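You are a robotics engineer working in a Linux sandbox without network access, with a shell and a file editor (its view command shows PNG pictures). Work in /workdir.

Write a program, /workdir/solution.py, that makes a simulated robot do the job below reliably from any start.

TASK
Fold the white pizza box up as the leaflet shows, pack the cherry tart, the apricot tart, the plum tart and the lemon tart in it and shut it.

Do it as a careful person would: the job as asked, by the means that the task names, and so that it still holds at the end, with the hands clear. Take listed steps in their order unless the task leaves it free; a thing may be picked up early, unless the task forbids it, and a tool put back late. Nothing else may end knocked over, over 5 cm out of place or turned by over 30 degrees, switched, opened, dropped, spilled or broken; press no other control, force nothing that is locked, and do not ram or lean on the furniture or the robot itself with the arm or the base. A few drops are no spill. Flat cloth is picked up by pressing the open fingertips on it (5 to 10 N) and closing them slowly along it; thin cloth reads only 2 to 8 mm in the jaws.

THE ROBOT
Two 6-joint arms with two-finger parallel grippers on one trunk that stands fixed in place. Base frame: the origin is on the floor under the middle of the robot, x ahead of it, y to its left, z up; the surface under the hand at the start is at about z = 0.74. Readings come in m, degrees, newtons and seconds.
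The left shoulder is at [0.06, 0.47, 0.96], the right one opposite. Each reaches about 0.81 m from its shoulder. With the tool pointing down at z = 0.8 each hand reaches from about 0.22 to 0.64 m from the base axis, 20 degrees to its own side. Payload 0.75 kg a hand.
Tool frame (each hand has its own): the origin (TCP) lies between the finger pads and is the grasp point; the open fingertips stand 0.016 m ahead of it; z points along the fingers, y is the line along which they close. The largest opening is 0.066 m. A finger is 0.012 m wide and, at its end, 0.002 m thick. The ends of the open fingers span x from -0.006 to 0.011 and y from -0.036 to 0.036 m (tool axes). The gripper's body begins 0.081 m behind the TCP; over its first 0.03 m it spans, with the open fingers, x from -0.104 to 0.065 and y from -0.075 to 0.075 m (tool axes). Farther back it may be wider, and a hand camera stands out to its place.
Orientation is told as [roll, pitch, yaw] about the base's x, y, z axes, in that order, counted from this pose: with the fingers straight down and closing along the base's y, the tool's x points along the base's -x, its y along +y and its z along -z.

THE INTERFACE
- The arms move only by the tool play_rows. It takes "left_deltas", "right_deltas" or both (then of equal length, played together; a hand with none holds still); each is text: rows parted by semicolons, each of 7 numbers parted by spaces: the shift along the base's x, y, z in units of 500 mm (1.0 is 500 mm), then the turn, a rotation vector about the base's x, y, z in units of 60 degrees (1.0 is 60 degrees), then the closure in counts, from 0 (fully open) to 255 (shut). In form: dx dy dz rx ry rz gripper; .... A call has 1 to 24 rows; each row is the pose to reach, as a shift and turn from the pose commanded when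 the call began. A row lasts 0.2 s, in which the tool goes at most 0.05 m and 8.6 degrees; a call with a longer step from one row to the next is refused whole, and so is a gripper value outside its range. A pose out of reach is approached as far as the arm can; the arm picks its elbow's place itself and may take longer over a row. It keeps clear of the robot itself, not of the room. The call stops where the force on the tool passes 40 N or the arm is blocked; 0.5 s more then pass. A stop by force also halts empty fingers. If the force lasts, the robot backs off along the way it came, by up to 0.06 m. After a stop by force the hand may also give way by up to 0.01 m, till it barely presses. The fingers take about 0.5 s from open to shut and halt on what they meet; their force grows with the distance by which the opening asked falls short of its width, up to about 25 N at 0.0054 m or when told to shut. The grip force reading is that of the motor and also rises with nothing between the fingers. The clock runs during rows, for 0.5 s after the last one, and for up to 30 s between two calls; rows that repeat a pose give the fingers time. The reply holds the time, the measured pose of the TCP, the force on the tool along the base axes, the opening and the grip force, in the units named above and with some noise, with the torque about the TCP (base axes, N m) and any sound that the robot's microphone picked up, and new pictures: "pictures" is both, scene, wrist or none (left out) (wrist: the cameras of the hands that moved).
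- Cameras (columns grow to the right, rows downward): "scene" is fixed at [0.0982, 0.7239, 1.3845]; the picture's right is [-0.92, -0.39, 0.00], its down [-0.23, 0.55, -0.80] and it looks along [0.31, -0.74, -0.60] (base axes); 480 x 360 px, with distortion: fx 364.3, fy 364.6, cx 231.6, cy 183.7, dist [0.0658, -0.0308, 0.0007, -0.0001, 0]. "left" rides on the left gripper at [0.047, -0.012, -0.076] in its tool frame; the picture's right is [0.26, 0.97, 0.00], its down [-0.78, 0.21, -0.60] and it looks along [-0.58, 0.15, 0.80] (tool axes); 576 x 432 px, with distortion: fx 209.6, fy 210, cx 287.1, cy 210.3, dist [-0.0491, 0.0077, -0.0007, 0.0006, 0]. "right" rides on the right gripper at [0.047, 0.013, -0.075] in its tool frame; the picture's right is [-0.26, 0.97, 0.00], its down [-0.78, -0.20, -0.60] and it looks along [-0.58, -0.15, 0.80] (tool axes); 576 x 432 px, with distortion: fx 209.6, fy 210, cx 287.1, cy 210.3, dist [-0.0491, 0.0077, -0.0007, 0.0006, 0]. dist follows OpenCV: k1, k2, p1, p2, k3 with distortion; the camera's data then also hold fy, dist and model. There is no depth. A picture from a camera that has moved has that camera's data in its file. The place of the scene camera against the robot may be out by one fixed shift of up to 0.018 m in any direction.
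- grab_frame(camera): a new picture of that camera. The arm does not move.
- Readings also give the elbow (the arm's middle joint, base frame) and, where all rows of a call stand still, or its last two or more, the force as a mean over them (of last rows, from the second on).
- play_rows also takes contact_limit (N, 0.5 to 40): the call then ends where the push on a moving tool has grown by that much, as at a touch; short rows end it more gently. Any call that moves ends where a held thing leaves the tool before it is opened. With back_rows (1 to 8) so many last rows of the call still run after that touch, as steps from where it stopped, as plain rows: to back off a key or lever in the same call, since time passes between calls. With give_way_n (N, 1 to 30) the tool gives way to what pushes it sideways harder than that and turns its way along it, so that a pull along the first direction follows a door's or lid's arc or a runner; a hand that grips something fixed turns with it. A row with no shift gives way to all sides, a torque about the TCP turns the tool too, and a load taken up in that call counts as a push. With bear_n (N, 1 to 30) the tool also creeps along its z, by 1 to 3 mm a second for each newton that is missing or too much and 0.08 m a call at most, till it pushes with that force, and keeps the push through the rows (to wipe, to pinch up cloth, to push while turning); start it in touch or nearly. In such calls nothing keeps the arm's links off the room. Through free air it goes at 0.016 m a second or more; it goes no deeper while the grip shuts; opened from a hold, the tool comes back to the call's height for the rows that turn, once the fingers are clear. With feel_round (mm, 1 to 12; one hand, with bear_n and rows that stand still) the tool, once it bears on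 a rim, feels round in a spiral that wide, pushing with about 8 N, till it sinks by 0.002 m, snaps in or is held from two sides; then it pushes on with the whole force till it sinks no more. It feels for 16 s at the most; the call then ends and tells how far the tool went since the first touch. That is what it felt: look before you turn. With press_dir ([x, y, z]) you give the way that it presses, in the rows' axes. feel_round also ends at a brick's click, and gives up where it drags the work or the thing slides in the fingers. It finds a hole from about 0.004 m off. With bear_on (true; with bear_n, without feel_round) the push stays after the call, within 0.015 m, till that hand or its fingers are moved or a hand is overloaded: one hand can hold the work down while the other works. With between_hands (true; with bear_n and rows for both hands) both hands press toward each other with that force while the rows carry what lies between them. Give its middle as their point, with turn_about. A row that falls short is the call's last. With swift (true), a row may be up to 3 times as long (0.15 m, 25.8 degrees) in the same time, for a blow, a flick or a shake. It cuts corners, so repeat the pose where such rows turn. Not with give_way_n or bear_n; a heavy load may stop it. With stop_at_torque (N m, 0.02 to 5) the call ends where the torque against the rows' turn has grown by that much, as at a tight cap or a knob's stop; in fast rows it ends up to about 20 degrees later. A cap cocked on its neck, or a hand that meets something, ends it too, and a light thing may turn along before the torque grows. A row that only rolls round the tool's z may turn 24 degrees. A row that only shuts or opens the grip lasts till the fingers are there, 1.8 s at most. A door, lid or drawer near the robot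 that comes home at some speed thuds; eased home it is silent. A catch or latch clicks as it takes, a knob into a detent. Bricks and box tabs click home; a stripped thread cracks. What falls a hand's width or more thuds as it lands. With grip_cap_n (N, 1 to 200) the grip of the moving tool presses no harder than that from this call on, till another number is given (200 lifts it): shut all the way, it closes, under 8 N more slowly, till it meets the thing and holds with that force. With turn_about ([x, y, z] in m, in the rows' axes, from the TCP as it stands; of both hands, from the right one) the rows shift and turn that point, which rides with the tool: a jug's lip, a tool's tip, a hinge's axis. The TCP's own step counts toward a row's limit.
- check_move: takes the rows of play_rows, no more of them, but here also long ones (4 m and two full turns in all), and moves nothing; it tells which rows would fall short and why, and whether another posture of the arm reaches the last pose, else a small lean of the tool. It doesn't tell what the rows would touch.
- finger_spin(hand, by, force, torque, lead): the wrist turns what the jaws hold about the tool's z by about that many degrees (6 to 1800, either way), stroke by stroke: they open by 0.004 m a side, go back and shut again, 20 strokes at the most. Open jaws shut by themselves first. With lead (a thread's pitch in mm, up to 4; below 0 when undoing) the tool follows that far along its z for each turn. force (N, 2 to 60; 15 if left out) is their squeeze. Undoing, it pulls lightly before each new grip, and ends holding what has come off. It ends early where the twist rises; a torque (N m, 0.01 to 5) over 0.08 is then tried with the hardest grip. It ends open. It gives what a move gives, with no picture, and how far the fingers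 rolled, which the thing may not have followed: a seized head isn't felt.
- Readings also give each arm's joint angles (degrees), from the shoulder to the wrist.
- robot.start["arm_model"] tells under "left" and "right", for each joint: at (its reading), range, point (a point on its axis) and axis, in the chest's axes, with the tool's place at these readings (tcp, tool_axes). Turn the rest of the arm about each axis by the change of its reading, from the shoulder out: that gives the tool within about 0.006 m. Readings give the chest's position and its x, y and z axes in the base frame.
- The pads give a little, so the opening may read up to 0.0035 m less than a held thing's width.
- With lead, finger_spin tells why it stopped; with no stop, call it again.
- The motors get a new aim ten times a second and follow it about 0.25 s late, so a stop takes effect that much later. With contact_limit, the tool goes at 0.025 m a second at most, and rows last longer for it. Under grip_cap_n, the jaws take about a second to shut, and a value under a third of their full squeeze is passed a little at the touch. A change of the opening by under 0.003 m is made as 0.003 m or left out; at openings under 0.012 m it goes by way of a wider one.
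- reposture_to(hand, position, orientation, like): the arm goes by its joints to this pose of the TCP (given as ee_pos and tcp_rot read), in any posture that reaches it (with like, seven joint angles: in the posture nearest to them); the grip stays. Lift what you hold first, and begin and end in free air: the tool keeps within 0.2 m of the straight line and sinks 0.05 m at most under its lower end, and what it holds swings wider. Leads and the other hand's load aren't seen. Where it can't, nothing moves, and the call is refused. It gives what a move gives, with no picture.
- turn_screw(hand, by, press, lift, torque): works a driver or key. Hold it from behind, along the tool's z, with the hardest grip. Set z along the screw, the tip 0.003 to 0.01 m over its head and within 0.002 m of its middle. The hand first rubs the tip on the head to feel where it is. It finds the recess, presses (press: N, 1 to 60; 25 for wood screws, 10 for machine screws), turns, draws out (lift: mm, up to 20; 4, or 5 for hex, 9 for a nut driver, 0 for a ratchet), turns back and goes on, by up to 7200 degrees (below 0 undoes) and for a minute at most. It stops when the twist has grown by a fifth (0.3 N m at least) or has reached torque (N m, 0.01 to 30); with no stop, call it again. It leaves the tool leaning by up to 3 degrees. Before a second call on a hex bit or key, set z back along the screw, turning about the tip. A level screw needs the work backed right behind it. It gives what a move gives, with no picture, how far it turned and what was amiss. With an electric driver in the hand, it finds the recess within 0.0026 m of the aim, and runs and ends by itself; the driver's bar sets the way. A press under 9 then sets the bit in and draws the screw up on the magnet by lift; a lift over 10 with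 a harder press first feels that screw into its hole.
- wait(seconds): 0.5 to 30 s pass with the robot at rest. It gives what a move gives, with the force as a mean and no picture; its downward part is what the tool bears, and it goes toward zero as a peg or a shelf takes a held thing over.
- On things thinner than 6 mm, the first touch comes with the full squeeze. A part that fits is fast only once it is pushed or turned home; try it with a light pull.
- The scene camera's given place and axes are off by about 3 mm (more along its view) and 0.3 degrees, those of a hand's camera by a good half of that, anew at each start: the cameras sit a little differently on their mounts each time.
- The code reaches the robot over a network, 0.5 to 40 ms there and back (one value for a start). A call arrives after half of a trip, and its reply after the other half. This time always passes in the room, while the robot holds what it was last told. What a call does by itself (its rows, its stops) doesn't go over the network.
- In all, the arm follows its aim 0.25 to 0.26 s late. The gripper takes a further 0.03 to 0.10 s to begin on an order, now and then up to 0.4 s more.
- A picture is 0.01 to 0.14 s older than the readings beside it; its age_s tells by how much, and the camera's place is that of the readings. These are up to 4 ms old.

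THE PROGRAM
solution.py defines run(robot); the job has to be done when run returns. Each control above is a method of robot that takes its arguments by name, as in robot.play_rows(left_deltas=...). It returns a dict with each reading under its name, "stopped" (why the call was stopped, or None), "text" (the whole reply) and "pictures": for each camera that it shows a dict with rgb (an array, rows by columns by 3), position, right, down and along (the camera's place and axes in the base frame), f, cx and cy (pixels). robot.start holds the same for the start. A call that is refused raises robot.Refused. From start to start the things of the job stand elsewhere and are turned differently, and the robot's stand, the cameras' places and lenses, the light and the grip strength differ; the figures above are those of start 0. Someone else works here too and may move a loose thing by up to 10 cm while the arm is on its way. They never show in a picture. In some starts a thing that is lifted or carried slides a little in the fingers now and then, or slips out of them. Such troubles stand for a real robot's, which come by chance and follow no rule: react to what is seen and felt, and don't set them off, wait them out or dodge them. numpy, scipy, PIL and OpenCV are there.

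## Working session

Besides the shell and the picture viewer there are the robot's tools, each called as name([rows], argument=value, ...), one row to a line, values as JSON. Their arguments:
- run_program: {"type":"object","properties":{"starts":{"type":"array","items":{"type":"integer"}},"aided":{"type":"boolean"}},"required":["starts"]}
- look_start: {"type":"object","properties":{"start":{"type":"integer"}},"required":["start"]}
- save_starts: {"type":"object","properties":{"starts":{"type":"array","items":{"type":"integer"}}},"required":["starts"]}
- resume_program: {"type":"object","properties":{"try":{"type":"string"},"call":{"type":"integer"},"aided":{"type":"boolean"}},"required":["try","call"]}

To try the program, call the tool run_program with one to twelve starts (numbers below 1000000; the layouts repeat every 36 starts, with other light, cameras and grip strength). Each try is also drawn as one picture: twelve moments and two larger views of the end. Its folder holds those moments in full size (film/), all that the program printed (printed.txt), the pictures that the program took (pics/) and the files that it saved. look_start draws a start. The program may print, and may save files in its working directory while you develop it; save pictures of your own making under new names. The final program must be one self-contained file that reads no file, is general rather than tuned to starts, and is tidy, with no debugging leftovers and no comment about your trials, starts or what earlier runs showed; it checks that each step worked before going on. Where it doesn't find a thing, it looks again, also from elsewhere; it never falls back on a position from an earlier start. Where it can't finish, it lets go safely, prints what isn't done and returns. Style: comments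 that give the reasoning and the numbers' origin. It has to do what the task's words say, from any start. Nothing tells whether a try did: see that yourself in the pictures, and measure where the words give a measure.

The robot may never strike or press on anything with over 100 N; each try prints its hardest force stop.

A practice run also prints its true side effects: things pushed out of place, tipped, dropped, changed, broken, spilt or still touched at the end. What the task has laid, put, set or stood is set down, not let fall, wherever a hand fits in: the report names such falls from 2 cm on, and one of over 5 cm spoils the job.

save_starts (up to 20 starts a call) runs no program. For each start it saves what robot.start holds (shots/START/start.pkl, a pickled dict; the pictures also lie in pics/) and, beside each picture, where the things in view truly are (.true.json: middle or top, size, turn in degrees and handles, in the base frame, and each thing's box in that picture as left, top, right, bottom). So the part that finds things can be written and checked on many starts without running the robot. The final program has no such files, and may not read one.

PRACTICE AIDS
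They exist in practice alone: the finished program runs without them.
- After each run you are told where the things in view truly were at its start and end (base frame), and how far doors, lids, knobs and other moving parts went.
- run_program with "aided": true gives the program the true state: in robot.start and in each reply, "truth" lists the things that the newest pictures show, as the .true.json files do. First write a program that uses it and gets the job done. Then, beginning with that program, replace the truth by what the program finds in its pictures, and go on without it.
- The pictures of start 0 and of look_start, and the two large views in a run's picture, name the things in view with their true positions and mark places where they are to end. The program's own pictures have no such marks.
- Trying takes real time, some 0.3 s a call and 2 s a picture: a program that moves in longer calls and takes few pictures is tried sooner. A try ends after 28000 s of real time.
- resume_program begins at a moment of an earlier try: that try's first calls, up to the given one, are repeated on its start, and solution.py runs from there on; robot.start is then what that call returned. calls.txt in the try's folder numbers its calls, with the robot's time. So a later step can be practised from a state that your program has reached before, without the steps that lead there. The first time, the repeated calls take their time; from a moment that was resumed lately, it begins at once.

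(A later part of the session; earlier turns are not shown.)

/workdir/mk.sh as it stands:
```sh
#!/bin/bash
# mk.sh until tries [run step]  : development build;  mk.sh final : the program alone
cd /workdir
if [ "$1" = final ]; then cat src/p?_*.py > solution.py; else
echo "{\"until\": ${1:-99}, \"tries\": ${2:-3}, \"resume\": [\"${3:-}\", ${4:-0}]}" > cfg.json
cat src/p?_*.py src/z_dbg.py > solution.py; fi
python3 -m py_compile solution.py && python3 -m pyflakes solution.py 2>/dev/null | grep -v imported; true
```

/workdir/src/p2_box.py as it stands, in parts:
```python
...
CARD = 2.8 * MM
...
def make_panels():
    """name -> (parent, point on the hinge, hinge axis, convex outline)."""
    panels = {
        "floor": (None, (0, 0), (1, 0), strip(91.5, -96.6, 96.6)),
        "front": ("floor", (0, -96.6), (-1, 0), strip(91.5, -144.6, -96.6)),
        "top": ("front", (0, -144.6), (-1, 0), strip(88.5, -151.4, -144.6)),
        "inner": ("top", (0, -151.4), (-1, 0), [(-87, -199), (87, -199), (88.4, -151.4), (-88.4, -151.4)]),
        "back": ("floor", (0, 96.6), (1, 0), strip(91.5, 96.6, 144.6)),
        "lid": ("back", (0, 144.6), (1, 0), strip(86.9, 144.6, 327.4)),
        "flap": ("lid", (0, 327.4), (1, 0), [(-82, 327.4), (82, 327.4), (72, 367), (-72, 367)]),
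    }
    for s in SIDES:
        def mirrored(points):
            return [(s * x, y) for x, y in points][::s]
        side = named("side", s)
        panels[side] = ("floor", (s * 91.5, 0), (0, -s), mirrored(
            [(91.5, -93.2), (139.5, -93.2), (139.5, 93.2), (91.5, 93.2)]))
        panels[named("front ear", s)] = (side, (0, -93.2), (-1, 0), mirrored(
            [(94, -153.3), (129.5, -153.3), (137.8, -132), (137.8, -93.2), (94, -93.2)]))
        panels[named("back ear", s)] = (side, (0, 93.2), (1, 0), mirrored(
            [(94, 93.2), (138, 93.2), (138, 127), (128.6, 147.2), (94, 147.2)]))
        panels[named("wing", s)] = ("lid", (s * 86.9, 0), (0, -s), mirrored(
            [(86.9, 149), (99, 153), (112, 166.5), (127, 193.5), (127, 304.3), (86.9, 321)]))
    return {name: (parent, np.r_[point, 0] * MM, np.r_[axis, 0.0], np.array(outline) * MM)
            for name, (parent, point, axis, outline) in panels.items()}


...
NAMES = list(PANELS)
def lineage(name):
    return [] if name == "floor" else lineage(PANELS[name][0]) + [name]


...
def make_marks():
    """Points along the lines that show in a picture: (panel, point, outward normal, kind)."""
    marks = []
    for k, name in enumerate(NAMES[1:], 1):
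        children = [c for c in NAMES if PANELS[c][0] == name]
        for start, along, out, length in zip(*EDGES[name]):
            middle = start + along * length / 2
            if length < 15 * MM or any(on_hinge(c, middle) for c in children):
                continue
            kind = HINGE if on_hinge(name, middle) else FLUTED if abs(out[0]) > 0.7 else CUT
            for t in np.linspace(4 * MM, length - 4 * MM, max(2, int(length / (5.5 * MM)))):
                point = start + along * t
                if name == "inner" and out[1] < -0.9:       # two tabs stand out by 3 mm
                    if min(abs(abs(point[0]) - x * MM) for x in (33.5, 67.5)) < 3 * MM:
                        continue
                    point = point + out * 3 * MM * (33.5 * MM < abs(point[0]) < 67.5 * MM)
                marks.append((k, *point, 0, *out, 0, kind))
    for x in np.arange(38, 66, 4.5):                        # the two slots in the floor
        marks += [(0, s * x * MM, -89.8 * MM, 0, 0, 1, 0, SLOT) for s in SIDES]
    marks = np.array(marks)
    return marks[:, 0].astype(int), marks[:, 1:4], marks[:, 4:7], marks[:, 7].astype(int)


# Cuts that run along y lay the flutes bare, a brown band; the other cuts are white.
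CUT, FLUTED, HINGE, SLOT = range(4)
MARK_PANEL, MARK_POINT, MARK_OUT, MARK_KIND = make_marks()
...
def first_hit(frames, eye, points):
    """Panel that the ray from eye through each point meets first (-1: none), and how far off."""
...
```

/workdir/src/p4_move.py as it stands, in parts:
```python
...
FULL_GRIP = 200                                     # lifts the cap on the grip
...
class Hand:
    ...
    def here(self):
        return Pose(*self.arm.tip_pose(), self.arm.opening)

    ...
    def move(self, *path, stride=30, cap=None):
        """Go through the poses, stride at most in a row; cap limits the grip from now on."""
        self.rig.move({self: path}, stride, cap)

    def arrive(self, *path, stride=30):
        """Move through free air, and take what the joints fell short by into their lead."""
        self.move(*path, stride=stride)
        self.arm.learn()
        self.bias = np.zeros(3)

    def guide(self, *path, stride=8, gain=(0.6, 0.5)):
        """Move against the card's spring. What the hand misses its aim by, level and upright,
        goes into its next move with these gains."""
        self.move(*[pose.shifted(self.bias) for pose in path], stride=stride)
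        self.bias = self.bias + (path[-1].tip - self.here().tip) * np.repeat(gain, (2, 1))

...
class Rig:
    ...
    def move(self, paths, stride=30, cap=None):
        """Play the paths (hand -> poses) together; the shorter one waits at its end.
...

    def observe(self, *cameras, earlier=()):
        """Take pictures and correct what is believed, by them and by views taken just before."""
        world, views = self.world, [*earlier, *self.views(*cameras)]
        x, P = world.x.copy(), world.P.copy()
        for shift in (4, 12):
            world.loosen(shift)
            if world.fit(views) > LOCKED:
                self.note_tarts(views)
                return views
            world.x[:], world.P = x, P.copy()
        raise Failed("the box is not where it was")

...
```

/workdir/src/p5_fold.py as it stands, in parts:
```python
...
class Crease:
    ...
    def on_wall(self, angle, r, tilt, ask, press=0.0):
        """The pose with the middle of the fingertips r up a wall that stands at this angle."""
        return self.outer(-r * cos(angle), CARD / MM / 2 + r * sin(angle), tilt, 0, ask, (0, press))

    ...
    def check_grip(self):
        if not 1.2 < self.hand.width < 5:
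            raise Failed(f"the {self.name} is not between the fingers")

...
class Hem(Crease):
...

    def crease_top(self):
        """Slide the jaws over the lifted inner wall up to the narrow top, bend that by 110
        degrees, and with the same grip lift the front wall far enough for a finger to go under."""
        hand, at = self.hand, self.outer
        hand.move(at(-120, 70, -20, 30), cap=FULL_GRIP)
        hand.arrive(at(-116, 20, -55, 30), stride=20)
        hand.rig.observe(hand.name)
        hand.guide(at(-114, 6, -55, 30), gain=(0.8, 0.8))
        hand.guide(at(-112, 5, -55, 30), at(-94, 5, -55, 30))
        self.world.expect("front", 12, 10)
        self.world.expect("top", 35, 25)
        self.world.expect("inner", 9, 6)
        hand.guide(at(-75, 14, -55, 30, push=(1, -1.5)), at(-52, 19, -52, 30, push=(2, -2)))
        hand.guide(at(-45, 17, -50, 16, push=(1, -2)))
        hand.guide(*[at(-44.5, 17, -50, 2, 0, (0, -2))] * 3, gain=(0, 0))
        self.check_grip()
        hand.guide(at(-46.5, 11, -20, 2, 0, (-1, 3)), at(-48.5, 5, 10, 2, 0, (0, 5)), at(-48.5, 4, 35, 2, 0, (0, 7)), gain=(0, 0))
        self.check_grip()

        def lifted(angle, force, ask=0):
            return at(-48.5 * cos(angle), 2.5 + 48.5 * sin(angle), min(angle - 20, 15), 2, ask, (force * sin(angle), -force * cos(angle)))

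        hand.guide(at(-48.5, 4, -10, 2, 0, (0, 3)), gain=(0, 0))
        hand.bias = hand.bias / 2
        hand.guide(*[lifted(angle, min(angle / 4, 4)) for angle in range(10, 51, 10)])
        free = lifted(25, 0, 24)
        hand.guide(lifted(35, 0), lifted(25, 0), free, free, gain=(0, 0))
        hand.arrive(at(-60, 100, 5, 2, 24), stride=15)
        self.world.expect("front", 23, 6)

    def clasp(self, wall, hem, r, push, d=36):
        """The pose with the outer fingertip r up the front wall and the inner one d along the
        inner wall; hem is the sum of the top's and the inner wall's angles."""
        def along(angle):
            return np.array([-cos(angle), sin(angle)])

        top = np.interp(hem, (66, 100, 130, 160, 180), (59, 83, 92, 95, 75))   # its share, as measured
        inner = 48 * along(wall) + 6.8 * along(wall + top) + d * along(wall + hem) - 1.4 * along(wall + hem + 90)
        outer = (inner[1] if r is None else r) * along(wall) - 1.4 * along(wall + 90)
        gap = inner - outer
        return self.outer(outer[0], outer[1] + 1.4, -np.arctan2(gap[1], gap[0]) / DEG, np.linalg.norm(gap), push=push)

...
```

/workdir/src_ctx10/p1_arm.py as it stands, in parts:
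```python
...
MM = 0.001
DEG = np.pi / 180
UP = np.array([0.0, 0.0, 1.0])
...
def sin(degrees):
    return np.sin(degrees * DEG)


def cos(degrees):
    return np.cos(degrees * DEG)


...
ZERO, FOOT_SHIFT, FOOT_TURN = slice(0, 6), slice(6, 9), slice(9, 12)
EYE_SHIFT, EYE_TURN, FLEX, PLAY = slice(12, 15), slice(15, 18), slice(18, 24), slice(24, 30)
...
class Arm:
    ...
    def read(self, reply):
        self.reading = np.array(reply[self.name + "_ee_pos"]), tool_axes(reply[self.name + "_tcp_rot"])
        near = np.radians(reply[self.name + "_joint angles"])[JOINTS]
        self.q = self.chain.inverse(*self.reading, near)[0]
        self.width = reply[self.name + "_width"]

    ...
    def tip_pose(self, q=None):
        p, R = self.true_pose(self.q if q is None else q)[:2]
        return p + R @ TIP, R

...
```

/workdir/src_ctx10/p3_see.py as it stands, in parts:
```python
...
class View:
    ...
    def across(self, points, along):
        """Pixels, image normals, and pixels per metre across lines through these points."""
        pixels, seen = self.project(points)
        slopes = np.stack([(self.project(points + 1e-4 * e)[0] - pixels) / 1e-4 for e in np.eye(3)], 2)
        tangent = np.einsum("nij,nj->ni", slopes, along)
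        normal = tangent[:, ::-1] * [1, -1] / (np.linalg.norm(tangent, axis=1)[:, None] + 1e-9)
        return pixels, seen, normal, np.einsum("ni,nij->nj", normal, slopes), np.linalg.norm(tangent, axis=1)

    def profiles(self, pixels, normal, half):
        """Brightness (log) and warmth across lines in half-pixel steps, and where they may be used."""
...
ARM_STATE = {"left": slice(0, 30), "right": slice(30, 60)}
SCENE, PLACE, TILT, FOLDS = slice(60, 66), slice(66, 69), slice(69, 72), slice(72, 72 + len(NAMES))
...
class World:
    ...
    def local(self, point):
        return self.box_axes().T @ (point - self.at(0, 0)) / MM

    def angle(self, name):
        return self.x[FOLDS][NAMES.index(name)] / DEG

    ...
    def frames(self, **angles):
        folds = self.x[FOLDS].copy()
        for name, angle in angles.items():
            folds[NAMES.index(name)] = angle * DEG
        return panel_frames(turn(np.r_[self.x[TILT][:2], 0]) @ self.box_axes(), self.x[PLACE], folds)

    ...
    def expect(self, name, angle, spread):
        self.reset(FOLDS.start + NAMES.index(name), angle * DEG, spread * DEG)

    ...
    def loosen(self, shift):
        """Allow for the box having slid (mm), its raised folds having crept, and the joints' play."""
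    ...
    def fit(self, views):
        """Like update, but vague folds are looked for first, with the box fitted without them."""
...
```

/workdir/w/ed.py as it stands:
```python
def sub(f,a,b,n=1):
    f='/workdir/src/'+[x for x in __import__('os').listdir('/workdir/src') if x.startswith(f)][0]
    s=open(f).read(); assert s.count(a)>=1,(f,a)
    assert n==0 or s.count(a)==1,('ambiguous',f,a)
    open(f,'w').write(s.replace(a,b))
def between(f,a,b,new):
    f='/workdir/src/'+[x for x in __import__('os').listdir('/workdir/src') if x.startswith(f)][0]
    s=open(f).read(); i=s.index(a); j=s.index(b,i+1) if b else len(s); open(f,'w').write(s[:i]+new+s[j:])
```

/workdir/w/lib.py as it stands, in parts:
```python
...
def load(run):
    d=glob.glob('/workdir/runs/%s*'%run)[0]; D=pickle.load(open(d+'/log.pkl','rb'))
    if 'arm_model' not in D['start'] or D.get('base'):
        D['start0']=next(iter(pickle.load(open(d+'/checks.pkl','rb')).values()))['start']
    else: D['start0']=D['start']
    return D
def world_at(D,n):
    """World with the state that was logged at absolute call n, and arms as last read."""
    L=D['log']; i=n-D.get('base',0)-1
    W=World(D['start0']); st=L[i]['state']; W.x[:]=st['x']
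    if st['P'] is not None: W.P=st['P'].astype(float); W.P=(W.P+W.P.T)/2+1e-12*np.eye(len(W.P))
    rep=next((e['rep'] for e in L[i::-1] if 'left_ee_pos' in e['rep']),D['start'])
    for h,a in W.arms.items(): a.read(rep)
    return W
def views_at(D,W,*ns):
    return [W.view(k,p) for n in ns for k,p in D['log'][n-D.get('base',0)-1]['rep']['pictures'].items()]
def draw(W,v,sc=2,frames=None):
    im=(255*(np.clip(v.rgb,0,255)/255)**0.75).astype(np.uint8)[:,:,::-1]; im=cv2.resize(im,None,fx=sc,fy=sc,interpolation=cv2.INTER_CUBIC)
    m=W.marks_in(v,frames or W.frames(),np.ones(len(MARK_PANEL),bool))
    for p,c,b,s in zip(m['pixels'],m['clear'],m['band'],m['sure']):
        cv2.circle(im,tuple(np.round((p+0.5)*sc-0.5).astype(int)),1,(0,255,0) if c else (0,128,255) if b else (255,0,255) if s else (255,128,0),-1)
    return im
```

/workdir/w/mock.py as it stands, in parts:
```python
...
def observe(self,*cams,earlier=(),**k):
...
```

```bash
cd /workdir; cat > w/t1.py <<'EOF'
exec(open('/workdir/w/lib.py').read())
D=load('093')
for n in (258,286):
  for shift in (0.3,4,12):
    W=world_at(D,n); v=views_at(D,W,n); a=W.arms['right']; e0=a.errors.copy(); t0=W.local(a.tip_pose()[0]); p0=W.x[PLACE].copy()
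    if shift==0.3: print('sd', np.sqrt(np.diag(W.P))[ARM_STATE['right']][ZERO]/DEG, np.sqrt(np.diag(W.P))[ARM_STATE['right']][FLEX]/DEG, np.sqrt(np.diag(W.P))[ARM_STATE['right']][PLAY]/DEG, 'q',a.q/DEG)
    W.loosen(shift)
    for k in range(3):
        P=W.P.copy(); q=W.fit(v)
        print(n,shift,'q%.2f'%q,'tip',W.local(a.tip_pose()[0])-t0,'box',(W.x[PLACE]-p0)/MM,'play',(a.errors-e0)[PLAY]/DEG,'inner %.1f'%W.angle('inner'))
        W.P=P
EOF
python3 w/t1.py
```

```text
sd [0.51 0.57 0.4  0.19 0.28 0.26] [0.01 0.65 1.14 7.26 4.62 0.01] [0.3 0.3 0.3 0.3 0.3 0.3] q [  7.5   33.3  126.98  83.46  51.66 -66.64]
258 0.3 q0.23 tip [ 0.47 -2.33  1.37] box [-0.6   1.82  0.  ] play [-0.28 -0.07  0.08 -0.07  0.2  -0.06] inner 15.9
258 0.3 q0.25 tip [ 0.67 -2.4   1.62] box [-0.41  1.91  0.  ] play [-0.29 -0.11  0.05 -0.15  0.21 -0.14] inner 16.5
258 0.3 q0.37 tip [ 0.83 -2.24  1.61] box [-0.33  1.85  0.  ] play [-0.28 -0.1   0.03 -0.17  0.21 -0.16] inner 16.7
258 4 q0.26 tip [ 0.94 -3.57  1.53] box [0.47 4.15 0.  ] play [-0.09 -0.04  0.02  0.04  0.21  0.03] inner 15.1
258 4 q0.44 tip [ 1.45 -2.97  1.81] box [0.79 3.91 0.  ] play [-0.07 -0.03  0.06  0.04  0.27  0.06] inner 16.1
258 4 q0.58 tip [ 1.42 -2.68  1.73] box [0.73 3.68 0.  ] play [-0.06 -0.01  0.08  0.05  0.29  0.09] inner 16.4
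258 12 q0.42 tip [-1.44 -4.57  2.23] box [3.79 5.33 0.  ] play [-0.   -0.12 -0.06  0.05  0.18 -0.02] inner 14.8
258 12 q0.50 tip [-1.74 -4.2   2.62] box [4.29 5.01 0.  ] play [ 0.   -0.16 -0.07  0.05  0.18 -0.01] inner 15.5
258 12 q0.47 tip [-1.35 -3.68  2.65] box [3.97 4.51 0.  ] play [ 0.   -0.17 -0.07  0.05  0.18 -0.01] inner 16.1
sd [0.51 0.56 0.39 0.18 0.24 0.26] [0.01 0.64 1.11 7.22 4.   0.01] [0.3 0.3 0.3 0.3 0.3 0.3] q [  6.53  34.38 125.94  81.86  52.25 -66.41]
286 0.3 q0.45 tip [-0.62  0.34  0.63] box [0.14 0.02 0.  ] play [-0.   -0.02  0.02  0.02  0.12 -0.01] inner 10.3
286 0.3 q0.28 tip [-0.77  0.18  0.56] box [0.2  0.02 0.  ] play [-0.03 -0.01  0.03  0.05  0.12  0.02] inner 10.1
286 0.3 q0.28 tip [-0.94  0.18  0.56] box [ 0.24  0.02 -0.  ] play [-0.04 -0.    0.04  0.06  0.14  0.03] inner 10.0
286 4 q0.42 tip [-1.16 -0.09  0.75] box [0.47 0.33 0.  ] play [-0.01 -0.05 -0.02  0.03  0.08 -0.01] inner 10.5
286 4 q0.41 tip [-1.6  -0.11  1.18] box [0.66 0.51 0.  ] play [-0.01 -0.08 -0.02  0.04  0.12 -0.  ] inner 10.0
286 4 q0.34 tip [-1.87 -0.03  1.3 ] box [0.62 0.46 0.  ] play [-0.02 -0.09 -0.02  0.05  0.14  0.02] inner 9.7
286 12 q0.54 tip [-0.98 -0.69  0.93] box [0.51 1.   0.  ] play [-0.   -0.07 -0.05  0.03  0.07 -0.02] inner 10.8
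286 12 q0.45 tip [-1.36 -1.13  1.26] box [1.21 1.53 0.  ] play [-0.   -0.09 -0.07  0.03  0.09 -0.04] inner 10.7
286 12 q0.51 tip [-1.28 -1.53  1.46] box [1.45 1.96 0.  ] play [-0.   -0.11 -0.09  0.03  0.09 -0.06] inner 10.8
```

```bash
cd /workdir; cat > w/t2.py <<'EOF'
exec(open('/workdir/w/lib.py').read())
D=load('093'); ims=[]
W=world_at(D,258); v=views_at(D,W,258)[0]
ims.append(draw(W,v,3)[0:820,540:1340])
W.loosen(4); P=W.P.copy()
for k in range(3): W.P=P.copy(); W.fit([v])
ims.append(draw(W,v,3)[0:820,540:1340])
cv2.imwrite('w/a.png',np.hstack(ims))
EOF
python3 w/t2.py
```

```text
(no output)
```

View /workdir/w/a.png

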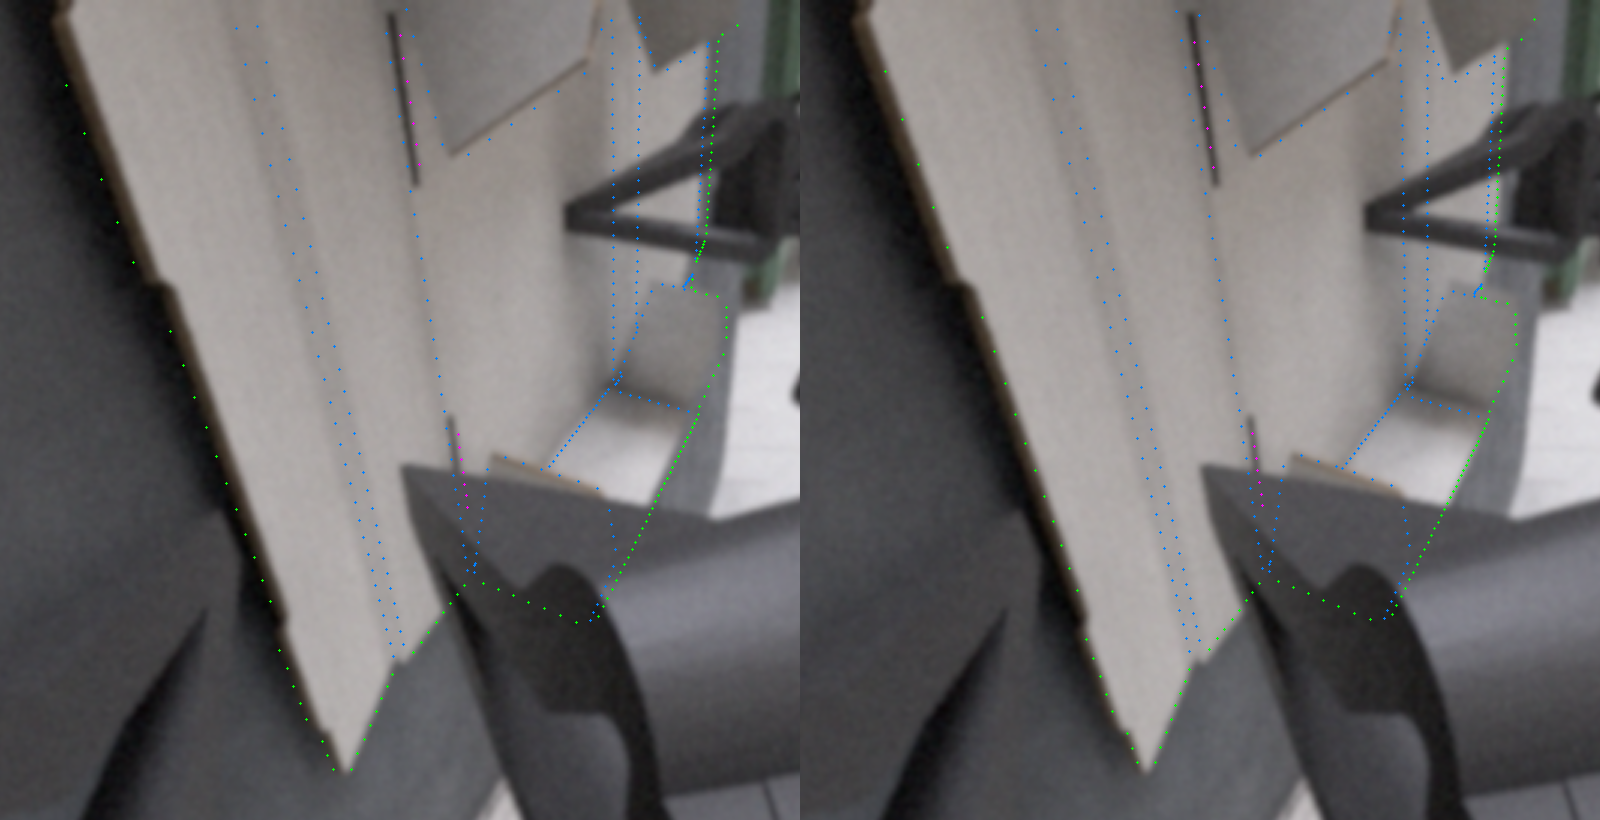

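```bash
cd /workdir; cat > w/t3.py <<'EOF'
exec(open('/workdir/w/lib.py').read())
import collections
acc=collections.defaultdict(list)
for run in ('091','092','093'):
  try: D=load(run)
  except Exception as e: print(run,e); continue
  for i,e in enumerate(D['log']):
    if e['name']!='grab_frame' or e['args']['camera']=='scene': continue
    n=D['base']+i+1
    try:
        W=world_at(D,n); k=next(k for k in range(i,len(D['log'])) if D['log'][k]['name']!='grab_frame'); W.x[:]=D['log'][k]['state']['x']
    except Exception: continue
    v=views_at(D,W,n)[0]; fr=W.frames()
    Rs, ts = (np.array([fr[name][j] for name in NAMES]) for j in (0, 1)); R=Rs[MARK_PANEL]
    pts=np.einsum("nij,nj->ni", R, MARK_POINT)+ts[MARK_PANEL]; out=np.einsum("nij,nj->ni", R, MARK_OUT); face=R[:,:,2]
    px,seen,normal,slope,_=v.across(pts,np.cross(face,out)); thick=(slope*face).sum(1)*CARD; back=v.eye-pts
    ok=seen&((back*out).sum(1)>0)&(np.abs(thick)>2.5)&(MARK_KIND<2)&(first_hit(fr,v.eye,pts+out*MM)[1]>np.linalg.norm(back,axis=1)-4*MM)
    st,sh,wa,us=v.profiles(px[ok],normal[ok],3)
    for j,w,u in zip(np.nonzero(ok)[0],wa,us):
        if u.all(): acc[NAMES[MARK_PANEL[j]],tuple(np.round(MARK_OUT[j][:2],1)),MARK_KIND[j]].append(w.max()-np.median(v.warmth))
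for k in sorted(acc): print(k[0],[float(a) for a in k[1]],['CUT','FLUTED'][k[2]],len(acc[k]),np.percentile(acc[k],[20,50,80]))
EOF
python3 w/t3.py
```

```text
back ear+ [0.0, 1.0] CUT 6 [0.13 0.13 0.13]
back ear+ [0.9, 0.4] FLUTED 4 [0.14 0.14 0.14]
back ear+ [1.0, -0.0] FLUTED 7 [0.03 0.04 0.04]
back ear- [-1.0, -0.0] FLUTED 23 [0.06 0.09 0.14]
back ear- [-0.9, 0.4] FLUTED 4 [0.15 0.15 0.15]
back ear- [0.0, 1.0] CUT 7 [0.08 0.08 0.1 ]
front ear+ [0.0, -1.0] CUT 30 [0.06 0.06 0.08]
front ear+ [0.9, -0.4] FLUTED 49 [0.04 0.06 0.08]
front ear+ [1.0, -0.0] FLUTED 64 [0.03 0.06 0.12]
front ear- [-1.0, -0.0] FLUTED 59 [0.08 0.11 0.13]
front ear- [-0.9, -0.4] FLUTED 33 [0.05 0.08 0.13]
front ear- [0.0, -1.0] CUT 21 [0.12 0.13 0.14]
inner [0.0, -1.0] CUT 48 [0.07 0.1  0.12]
side+ [1.0, -0.0] FLUTED 74 [0.04 0.06 0.08]
side- [-1.0, -0.0] FLUTED 214 [0.09 0.11 0.13]
```

```bash
cd /workdir; cat w/res.py; cat > w/t4.py <<'EOF'
exec(open('/workdir/w/lib.py').read())
import sys
K0=MARK_KIND.copy()
for run in sys.argv[1:]:
  D=load(run); L=D['log']
  for i,e in enumerate(L):
    if e['name']!='grab_frame' or 'observe' not in e['tag'] or (i and L[i-1]['name']=='grab_frame'): continue
    n=D['base']+i+1; ns=[n+k for k in range(3) if all(L[j]['name']=='grab_frame' for j in range(i,min(i+k+1,len(L))))and i+k<len(L)]
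    out=[]
    for mode in (0,1):
        MARK_KIND[:]=K0
        if mode: MARK_KIND[K0==CUT]=FLUTED
        W=world_at(D,n); v=[]
        if 'measure' in e['tag']:
            W0=world_at(D,n-2); v=views_at(D,W0,n-2); v[0].arm=W.arms[v[0].arm.name]
        v+=views_at(D,W,*ns); p0=W.x[PLACE].copy(); W.loosen(4); q=W.fit(v)
        out.append('q%.2f %s'%(q,np.round((W.x[PLACE]-p0)[:2]/MM,1)))
    print(run,n,e['tag'],*out)
EOF
python3 w/t4.py 092 093
```

```text
exec(open('/workdir/w/lib.py').read())
import collections
R=collections.defaultdict(list); qs=[]
def edge_of(k,pt):
    st,al,out,ln=EDGES[NAMES[k]]; d=np.abs(((pt[:2]-st)*out).sum(1)); return int(d.argmin())
for run in sys.argv[1:]:
  D=load(run); L=D['log']; i=0
  while i<len(L)-1:
    if L[i]['name']!='grab_frame' or 'observe' not in L[i]['tag']: i+=1; continue
    j=i
    while j<len(L) and L[j]['name']=='grab_frame': j+=1
    if j>=len(L): break
    n=i+1+D['base']; V=[]
    if 'measure' in L[i]['tag']: W0=world_at(D,n-2); V=views_at(D,W0,n-2)
    W=world_at(D,n); V+=views_at(D,W,*range(n,n+j-i))
    for v in V:
        if v.arm: v.arm=W.arms[v.arm.name]
    T={t['name']:t for e in L[:j] for t in e['rep'].get('truth') or []}
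    W.x[:]=L[j]['state']['x']; W.loosen(1.5)
    for k,nm in enumerate(NAMES[1:],1):
        if W.doubt(nm)>3: W.expect(nm,W.angle(nm),2)
    if 'fly' in L[j]['tag']:
        for a in W.arms.values(): W.forget_play(a)
    q=W.update(V); qs.append(q); i=j
    if q<0.4: continue
    for v in V:
        if not v.arm: continue
        fr=W.frames(); m=W.marks_in(v,fr,np.ones(len(MARK_PANEL),bool))
        steps,st,us=W.strengths(v,m,5); off,ok=peak(steps,st*(st>1),st); sc=np.linalg.norm(m['slope'],axis=1)*MM
        for a in np.nonzero(us.all(1)&(sc>0.7))[0]:
            k=m['panel'][a]; Rk,t=fr[NAMES[k]]; loc=Rk.T@(m['points'][a]-t)
            e=edge_of(k,loc) if k else 0; out=Rk@np.r_[EDGES[NAMES[k]][2][e],0] if k else Rk[:,1]
            gain=m['slope'][a]@out*MM
            if abs(gain)<0.5*sc[a]: continue
            kind='slot' if m['slot'][a] else 'clear' if m['clear'][a] else 'band' if m['band'][a] else 'line' if m['line'][a] else 'step'
            nm=NAMES[k]; mid=EDGES[nm][0][e]+EDGES[nm][1][e]*EDGES[nm][3][e]/2
            R[(nm.rstrip('+-'),int(abs(mid[0])/MM),int(mid[1]/MM),kind,'flat' if Rk[2,2]>0.97 else 'up')].append((off[a]/gain if ok[a] else np.nan,gain))
print('q',np.round(np.percentile(qs,[0,10,50,90]),2))
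for k in sorted(R):
    a=np.array(R[k]); f=np.isfinite(a[:,0])
    if len(a)>25: print(k,len(a),'found %.2f'%f.mean(),'mm %.1f +-%.1f'%(np.median(a[f,0]),1.5*np.median(np.abs(a[f,0]-np.median(a[f,0])))) if f.any() else '','px/mm %.1f'%np.median(a[:,1]))
092 5 calibrate/observe q0.68 [-6.2  2.7] q0.67 [-5.2  3.8]
092 9 calibrate/observe q0.76 [-0.   0.6] q0.73 [-0.1  0.5]
092 16 centre/observe q0.65 [-0.3  0.3] q0.65 [-0.3  0.7]
092 22 centre/observe q0.70 [  8.4 -18.2] q0.63 [  8.5 -17.9]
092 28 centre/observe q0.81 [1.5 0.9] q0.81 [1.5 0.9]
092 34 centre/observe q0.73 [ 3.2 -6.3] q0.69 [ 3.7 -5.5]
092 40 centre/observe q0.77 [1.4 0.8] q0.78 [1.4 0.9]
092 46 centre/observe q0.71 [-0.4 -1.7] q0.69 [-0.3 -0.8]
092 54 measure/observe q0.66 [-0.6  0. ] q0.66 [-0.6  0. ]
092 68 measure/observe q0.19 [ 2.3 -3.7] q0.19 [ 2.3 -3.7]
092 84 measure/observe q0.51 [0.4 0.8] q0.51 [0.4 0.8]
092 100 measure/observe q0.63 [-2.6 -0.2] q0.63 [-2.6 -0.2]
092 116 measure/observe q0.53 [-5.4  1.6] q0.53 [-5.4  1.6]
092 128 measure/observe q0.54 [-4.3  0.6] q0.54 [-4.3  0.6]
092 138 measure/observe q0.51 [ 3.9 -3. ] q0.51 [ 3.9 -3. ]
092 144 measure/observe q0.55 [-2.5 -1.5] q0.55 [-2.5 -1.5]
092 160 measure/observe q0.71 [5.9 3.1] q0.71 [5.9 3.1]
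092 176 measure/observe q0.65 [2.8 3.4] q0.65 [2.8 3.4]
092 188 measure/observe q0.64 [3.2 1.2] q0.64 [3.2 1.2]
092 198 measure/observe q0.51 [-2.3 -1.2] q0.51 [-2.3 -1.2]
092 206 fold_ears/observe q0.49 [ 0.9 -0.6] q0.54 [ 0.7 -0.4]
092 211 swing_ear/observe q0.46 [-1.1 -0.5] q0.46 [-1.1 -0.5]
092 215 swing_ear/observe q0.81 [ 2.4 -1.1] q0.75 [ 2.5 -1.2]
092 224 fold_ears/observe q0.59 [0.5 0.8] q0.64 [0.3 0.6]
092 229 swing_ear/observe q0.57 [ 1.2 -0.6] q0.57 [ 1.2 -0.6]
092 233 swing_ear/observe q0.42 [1.1 1.2] q0.49 [0.8 0.9]
092 239 measure/observe q0.61 [-1.1  0.8] q0.58 [-1.5  0.8]
092 268 measure/observe q0.57 [1.1 0.4] q0.61 [0.8 0.3]
093 239 measure/observe q0.65 [-1.2  0.5] q0.60 [-2.1  0.2]
093 253 measure/observe q0.63 [0.4 0.5] q0.62 [-0.3  0.4]
093 258 crease_top/observe q0.26 [0.5 4.2] q0.41 [1.  1.9]
093 286 crease_top/observe q0.42 [0.5 0.3] q0.40 [0.8 0.3]
```

```bash
cd /workdir; python3 w/res.py 091 092 093 | grep -E "^q|ear|inner|flap" > w/r0.txt; cat > w/e1.py <<'EOF'
exec(open('w/ed.py').read())
sub('p2','''FLUTED if abs(out[0]) > 0.7 else CUT''','''CUT if "lid" in lineage(name) and abs(out[0]) < 0.7 else FLUTED''')
sub('p2','# Cuts that run along y lay the flutes bare, a brown band; the other cuts are white.','# Most cuts lay the flutes bare, a brown band; those across the lid look white.')
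EOF
python3 w/e1.py; python3 w/res.py 091 092 093 | grep -E "^q|ear|inner|flap" > w/r1.txt; grep -E "^q|, -15.|, -19.|, 14.," w/r0.txt; echo; grep -E "^q|, -15.|, -19.|, 14.,|flap" w/r1.txt
```

```text
q [0.07 0.51 0.66 0.78]
('back ear', 111, 147, 'clear', 'flat') 55 found 1.00 mm 1.6 +-1.4 px/mm 0.6
('back ear', 111, 147, 'step', 'up') 41 found 0.93 mm 0.3 +-2.2 px/mm 0.8
('front ear', 111, -153, 'clear', 'flat') 49 found 1.00 mm 1.1 +-0.7 px/mm 1.0
('front ear', 111, -153, 'clear', 'up') 70 found 1.00 mm -0.2 +-0.2 px/mm 2.0
('front ear', 111, -153, 'step', 'up') 76 found 0.92 mm -0.1 +-1.1 px/mm 1.5
('inner', 0, -199, 'clear', 'flat') 443 found 1.00 mm -0.0 +-0.1 px/mm 1.4
('inner', 0, -151, 'line', 'flat') 854 found 0.97 mm -0.4 +-0.8 px/mm 1.6

q [0.07 0.49 0.66 0.78]
('back ear', 111, 147, 'clear', 'flat') 48 found 1.00 mm 2.1 +-0.7 px/mm 0.6
('back ear', 111, 147, 'step', 'up') 48 found 0.96 mm 0.3 +-2.3 px/mm 0.8
('flap', 0, 327, 'line', 'flat') 217 found 0.94 mm 0.5 +-0.5 px/mm 1.6
('flap', 0, 367, 'clear', 'flat') 99 found 1.00 mm -0.0 +-0.1 px/mm 1.6
('flap', 77, 347, 'clear', 'flat') 126 found 1.00 mm -0.0 +-0.5 px/mm 0.9
('front ear', 111, -153, 'band', 'up') 44 found 1.00 mm 0.0 +-0.2 px/mm 0.8
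('front ear', 111, -153, 'clear', 'flat') 48 found 1.00 mm 1.2 +-0.4 px/mm 1.0
('front ear', 111, -153, 'clear', 'up') 69 found 1.00 mm -0.2 +-0.2 px/mm 2.0
('front ear', 111, -153, 'step', 'up') 36 found 1.00 mm 1.2 +-0.7 px/mm 1.7
('inner', 0, -199, 'clear', 'flat') 443 found 1.00 mm -0.0 +-0.1 px/mm 1.4
('inner', 0, -151, 'line', 'flat') 854 found 0.97 mm -0.4 +-0.8 px/mm 1.6
```

```bash
cd /workdir; cat > w/e1.py <<'EOF'
exec(open('w/ed.py').read())
sub('p2', '[(94, -153.3), (129.5, -153.3),', '[(94, -153.6), (129.5, -153.6),')
sub('p2', '(128.6, 147.2), (94, 147.2)', '(128.6, 148), (94, 148)')
between('p5', '    def crease_top(self', '        def lifted(angle', '''    @staticmethod
    def along(angle):
        return np.array([-cos(angle), sin(angle)])

    def on_inner(self, wall, top, hem, d):
        """The place d along the inner wall; hem is the sum of the top's and the inner wall's angles."""
        return 48 * self.along(wall) + 6.8 * self.along(wall + top) + d * self.along(wall + hem)

    def crease_top(self):
        """Slide the jaws over the lifted inner wall up to the narrow top, bend that by 110
        degrees, and with the same grip lift the front wall far enough for a finger to go under."""
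        hand, world, at = self.hand, self.world, self.outer
        wall, top, inner = map(world.angle, ("front", "top", "inner"))
        edge, high = self.on_inner(wall, top, top + inner, 47.6)
        low, tilt = max(high - 12, 5), max(wall + top + inner, 35) - 90
        hand.move(at(edge - 20, low + 65, -20, 30), cap=FULL_GRIP)
        hand.arrive(at(edge - 16, low + 15, tilt, 30), stride=20)
        hand.rig.observe(hand.name, slid=0.5)
        hand.guide(at(edge - 14, low + 1, tilt, 30), gain=(0.8, 0.8))
        hand.guide(at(edge - 12, low, tilt, 30), at(edge + 7, max(low - 10, 5), tilt, 30))
        for name, angle, spread in (("front", 15, 12.5), ("top", 35, 25), ("inner", 12, 6)):
            world.expect(name, angle, spread)
        hand.guide(at(-57, 17, -52, 30, push=(2, -2)))
        # the fingertips have to end on the top, which lies 48 to 55 mm from the front wall's foot
        for opening in (16, 5, 5, 5):
            hand.guide(self.on_wall(26, 51, -50, opening, -2))
            if opening == 5 and abs(np.linalg.norm((world.local(hand.here().tip) - self.place - UP * (hand.level + 1.4))[1:]) - 51) < 1:
                break
        hand.guide(*[self.on_wall(26, 51, -50, 0, -2)] * 3, gain=(0, 0))
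        self.check_grip()
        hand.guide(at(-48, 14, -20, 2, 0, (-1, 3)), at(-48.5, 6, 10, 2, 0, (0, 5)), at(-48, 4, 35, 2, 0, (0, 7)), gain=(0, 0))
        self.check_grip()

''')
between('p5', '''        """The pose with the outer fingertip r up the front wall''', '        gap = inner - outer', '''        """The pose with the outer fingertip r up the front wall and the inner one d along the inner wall."""
        top = np.interp(hem, (66, 100, 130, 160, 180), (59, 83, 92, 95, 75))   # its share, as measured
        inner = self.on_inner(wall, top, hem, d) - 1.4 * self.along(wall + hem + 90)
        outer = (inner[1] if r is None else r) * self.along(wall) - 1.4 * self.along(wall + 90)
''')
sub('p4', '''    def observe(self, *cameras, earlier=()):
        """Take pictures and correct what is believed, by them and by views taken just before."""''', '''    def observe(self, *cameras, earlier=(), slid=4):
        """Take pictures and correct what is believed, by them and by views taken just before;
        slid is how far the box is expected to have slid since it was last seen (mm)."""''')
sub('p4', 'for shift in (4, 12):', 'for shift in (slid, 3 * slid):')
EOF
python3 w/e1.py; ./mk.sh 99 2 092 7; python3 w/mock.py 53 8 2>&1 | tail -3
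```

```text
   (11, 'swing_ear', 'l') [ 56.  30. 169.]
   (13, 'pack', 'l') [ 51.  57. 451.]
   (13, 'put', 'l') [ 52.  54. 452.]
```

resume_program(try="092_start8", call=233, aided=true)

```text
start 8: the program ran to its end; ended at 595 s after 134 calls; force stops 0; side effects: none; picture: runs/094_start8/film.png
truly, at the start (base frame, m): white pizza box middle [0.41, -0.125, 0.741], turned -2.0 degrees; cherry tart middle [0.361, 0.388, 0.751], turned -47.0 degrees; white pizza box inside top [0.41, -0.123, 0.743], turned -2.0 degrees; apricot tart middle [0.45, -0.415, 0.751], turned 57.0 degrees; plum tart middle [0.538, 0.393, 0.751], turned 169.0 degrees; lemon tart middle [0.56, -0.455, 0.751], turned -56.0 degrees; white pizza box inner wall middle [0.403, -0.3, 0.741], turned to 0.0 degrees (shut 90.0, open 0.0); white pizza box wall top middle [0.404, -0.273, 0.741], turned to -0.0 degrees (shut 90.0, open 0.0); white pizza box front wall middle [0.405, -0.246, 0.741], turned to -0.0 degrees (shut 90.0, open 0.0); white pizza box right front ear middle [0.52, -0.252, 0.741], turned to -0.0 degrees (shut 90.0, open 0.0); white pizza box left front ear middle [0.289, -0.243, 0.741], turned to -0.0 degrees (shut 90.0, open 0.0); white pizza box left back ear middle [0.299, -0.001, 0.741], turned to 0.0 degrees (shut 90.0, open 0.0); white pizza box left lid wing middle [0.313, 0.118, 0.741], turned to 0.0 degrees (shut 90.0, open 0.0); white pizza box back wall middle [0.414, -0.004, 0.741], turned to -0.0 degrees (shut 90.0, open 0.0); white pizza box lid middle [0.418, 0.111, 0.741], turned to 0.0 degrees (shut 90.0, open 0.0); white pizza box right side middle [0.525, -0.129, 0.741], turned to 0.0 degrees (shut 90.0, open 0.0)
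truly, at the end (base frame, m): white pizza box middle [0.424, -0.064, 0.742], turned -8.0 degrees; cherry tart middle [0.361, 0.388, 0.751], turned -47.0 degrees; white pizza box inside top [0.424, -0.062, 0.743], turned -8.0 degrees; apricot tart middle [0.45, -0.415, 0.751], turned 57.0 degrees; plum tart middle [0.538, 0.393, 0.751], turned 169.0 degrees; lemon tart middle [0.56, -0.455, 0.751], turned -56.0 degrees; white pizza box right lid wing middle [0.562, 0.158, 0.742], turned to 0.3 degrees (shut 90.0, open 0.0); white pizza box lid middle [0.457, 0.17, 0.741], turned to 0.1 degrees (shut 90.0, open 0.0); white pizza box right back ear middle [0.503, 0.027, 0.766], turned to 73.1 degrees (shut 90.0, open 0.0); white pizza box lid flap middle [0.473, 0.28, 0.742], turned to 0.2 degrees (shut 90.0, open 0.0); white pizza box back wall middle [0.441, 0.056, 0.742], turned to -0.1 degrees (shut 90.0, open 0.0); white pizza box wall top middle [0.41, -0.156, 0.79], turned to 83.1 degrees (shut 90.0, open 0.0); white pizza box front wall middle [0.41, -0.16, 0.766], turned to 89.4 degrees (shut 90.0, open 0.0); white pizza box inner wall middle [0.411, -0.153, 0.767], turned to 96.0 degrees (shut 90.0, open 0.0); white pizza box right front ear middle [0.472, -0.165, 0.766], turned to 89.6 degrees (shut 90.0, open 0.0); white pizza box left lid wing middle [0.353, 0.188, 0.742], turned to 0.3 degrees (shut 90.0, open 0.0)
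truly, parts that move: white pizza box inner wall turns from 90 (shut) to 0 (open) degrees: 0 at the start, -0.1 to 108.6 on the way, 96 at the end; white pizza box wall top turns from 90 (shut) to 0 (open) degrees: -0 at the start, -0.4 to 104.4 on the way, 83.1 at the end; white pizza box front wall turns from 90 (shut) to 0 (open) degrees: -0 at the start, -0.2 to 90.9 on the way, 89.4 at the end; white pizza box right front ear turns from 90 (shut) to 0 (open) degrees: -0 at the start, -0 to 119.3 on the way, 89.6 at the end; white pizza box left front ear turns from 90 (shut) to 0 (open) degrees: -0 at the start, -0 to 117.2 on the way, 89.6 at the end; white pizza box left back ear turns from 90 (shut) to 0 (open) degrees: 0 at the start, 0 to 74 on the way, 73.8 at the end; white pizza box left lid wing turns from 90 (shut) to 0 (open) degrees: 0 at the start, 0 to 0.3 on the way, 0.3 at the end; white pizza box back wall turns from 90 (shut) to 0 (open) degrees: -0 at the start, -0.1 to 0.1 on the way, -0.1 at the end
```

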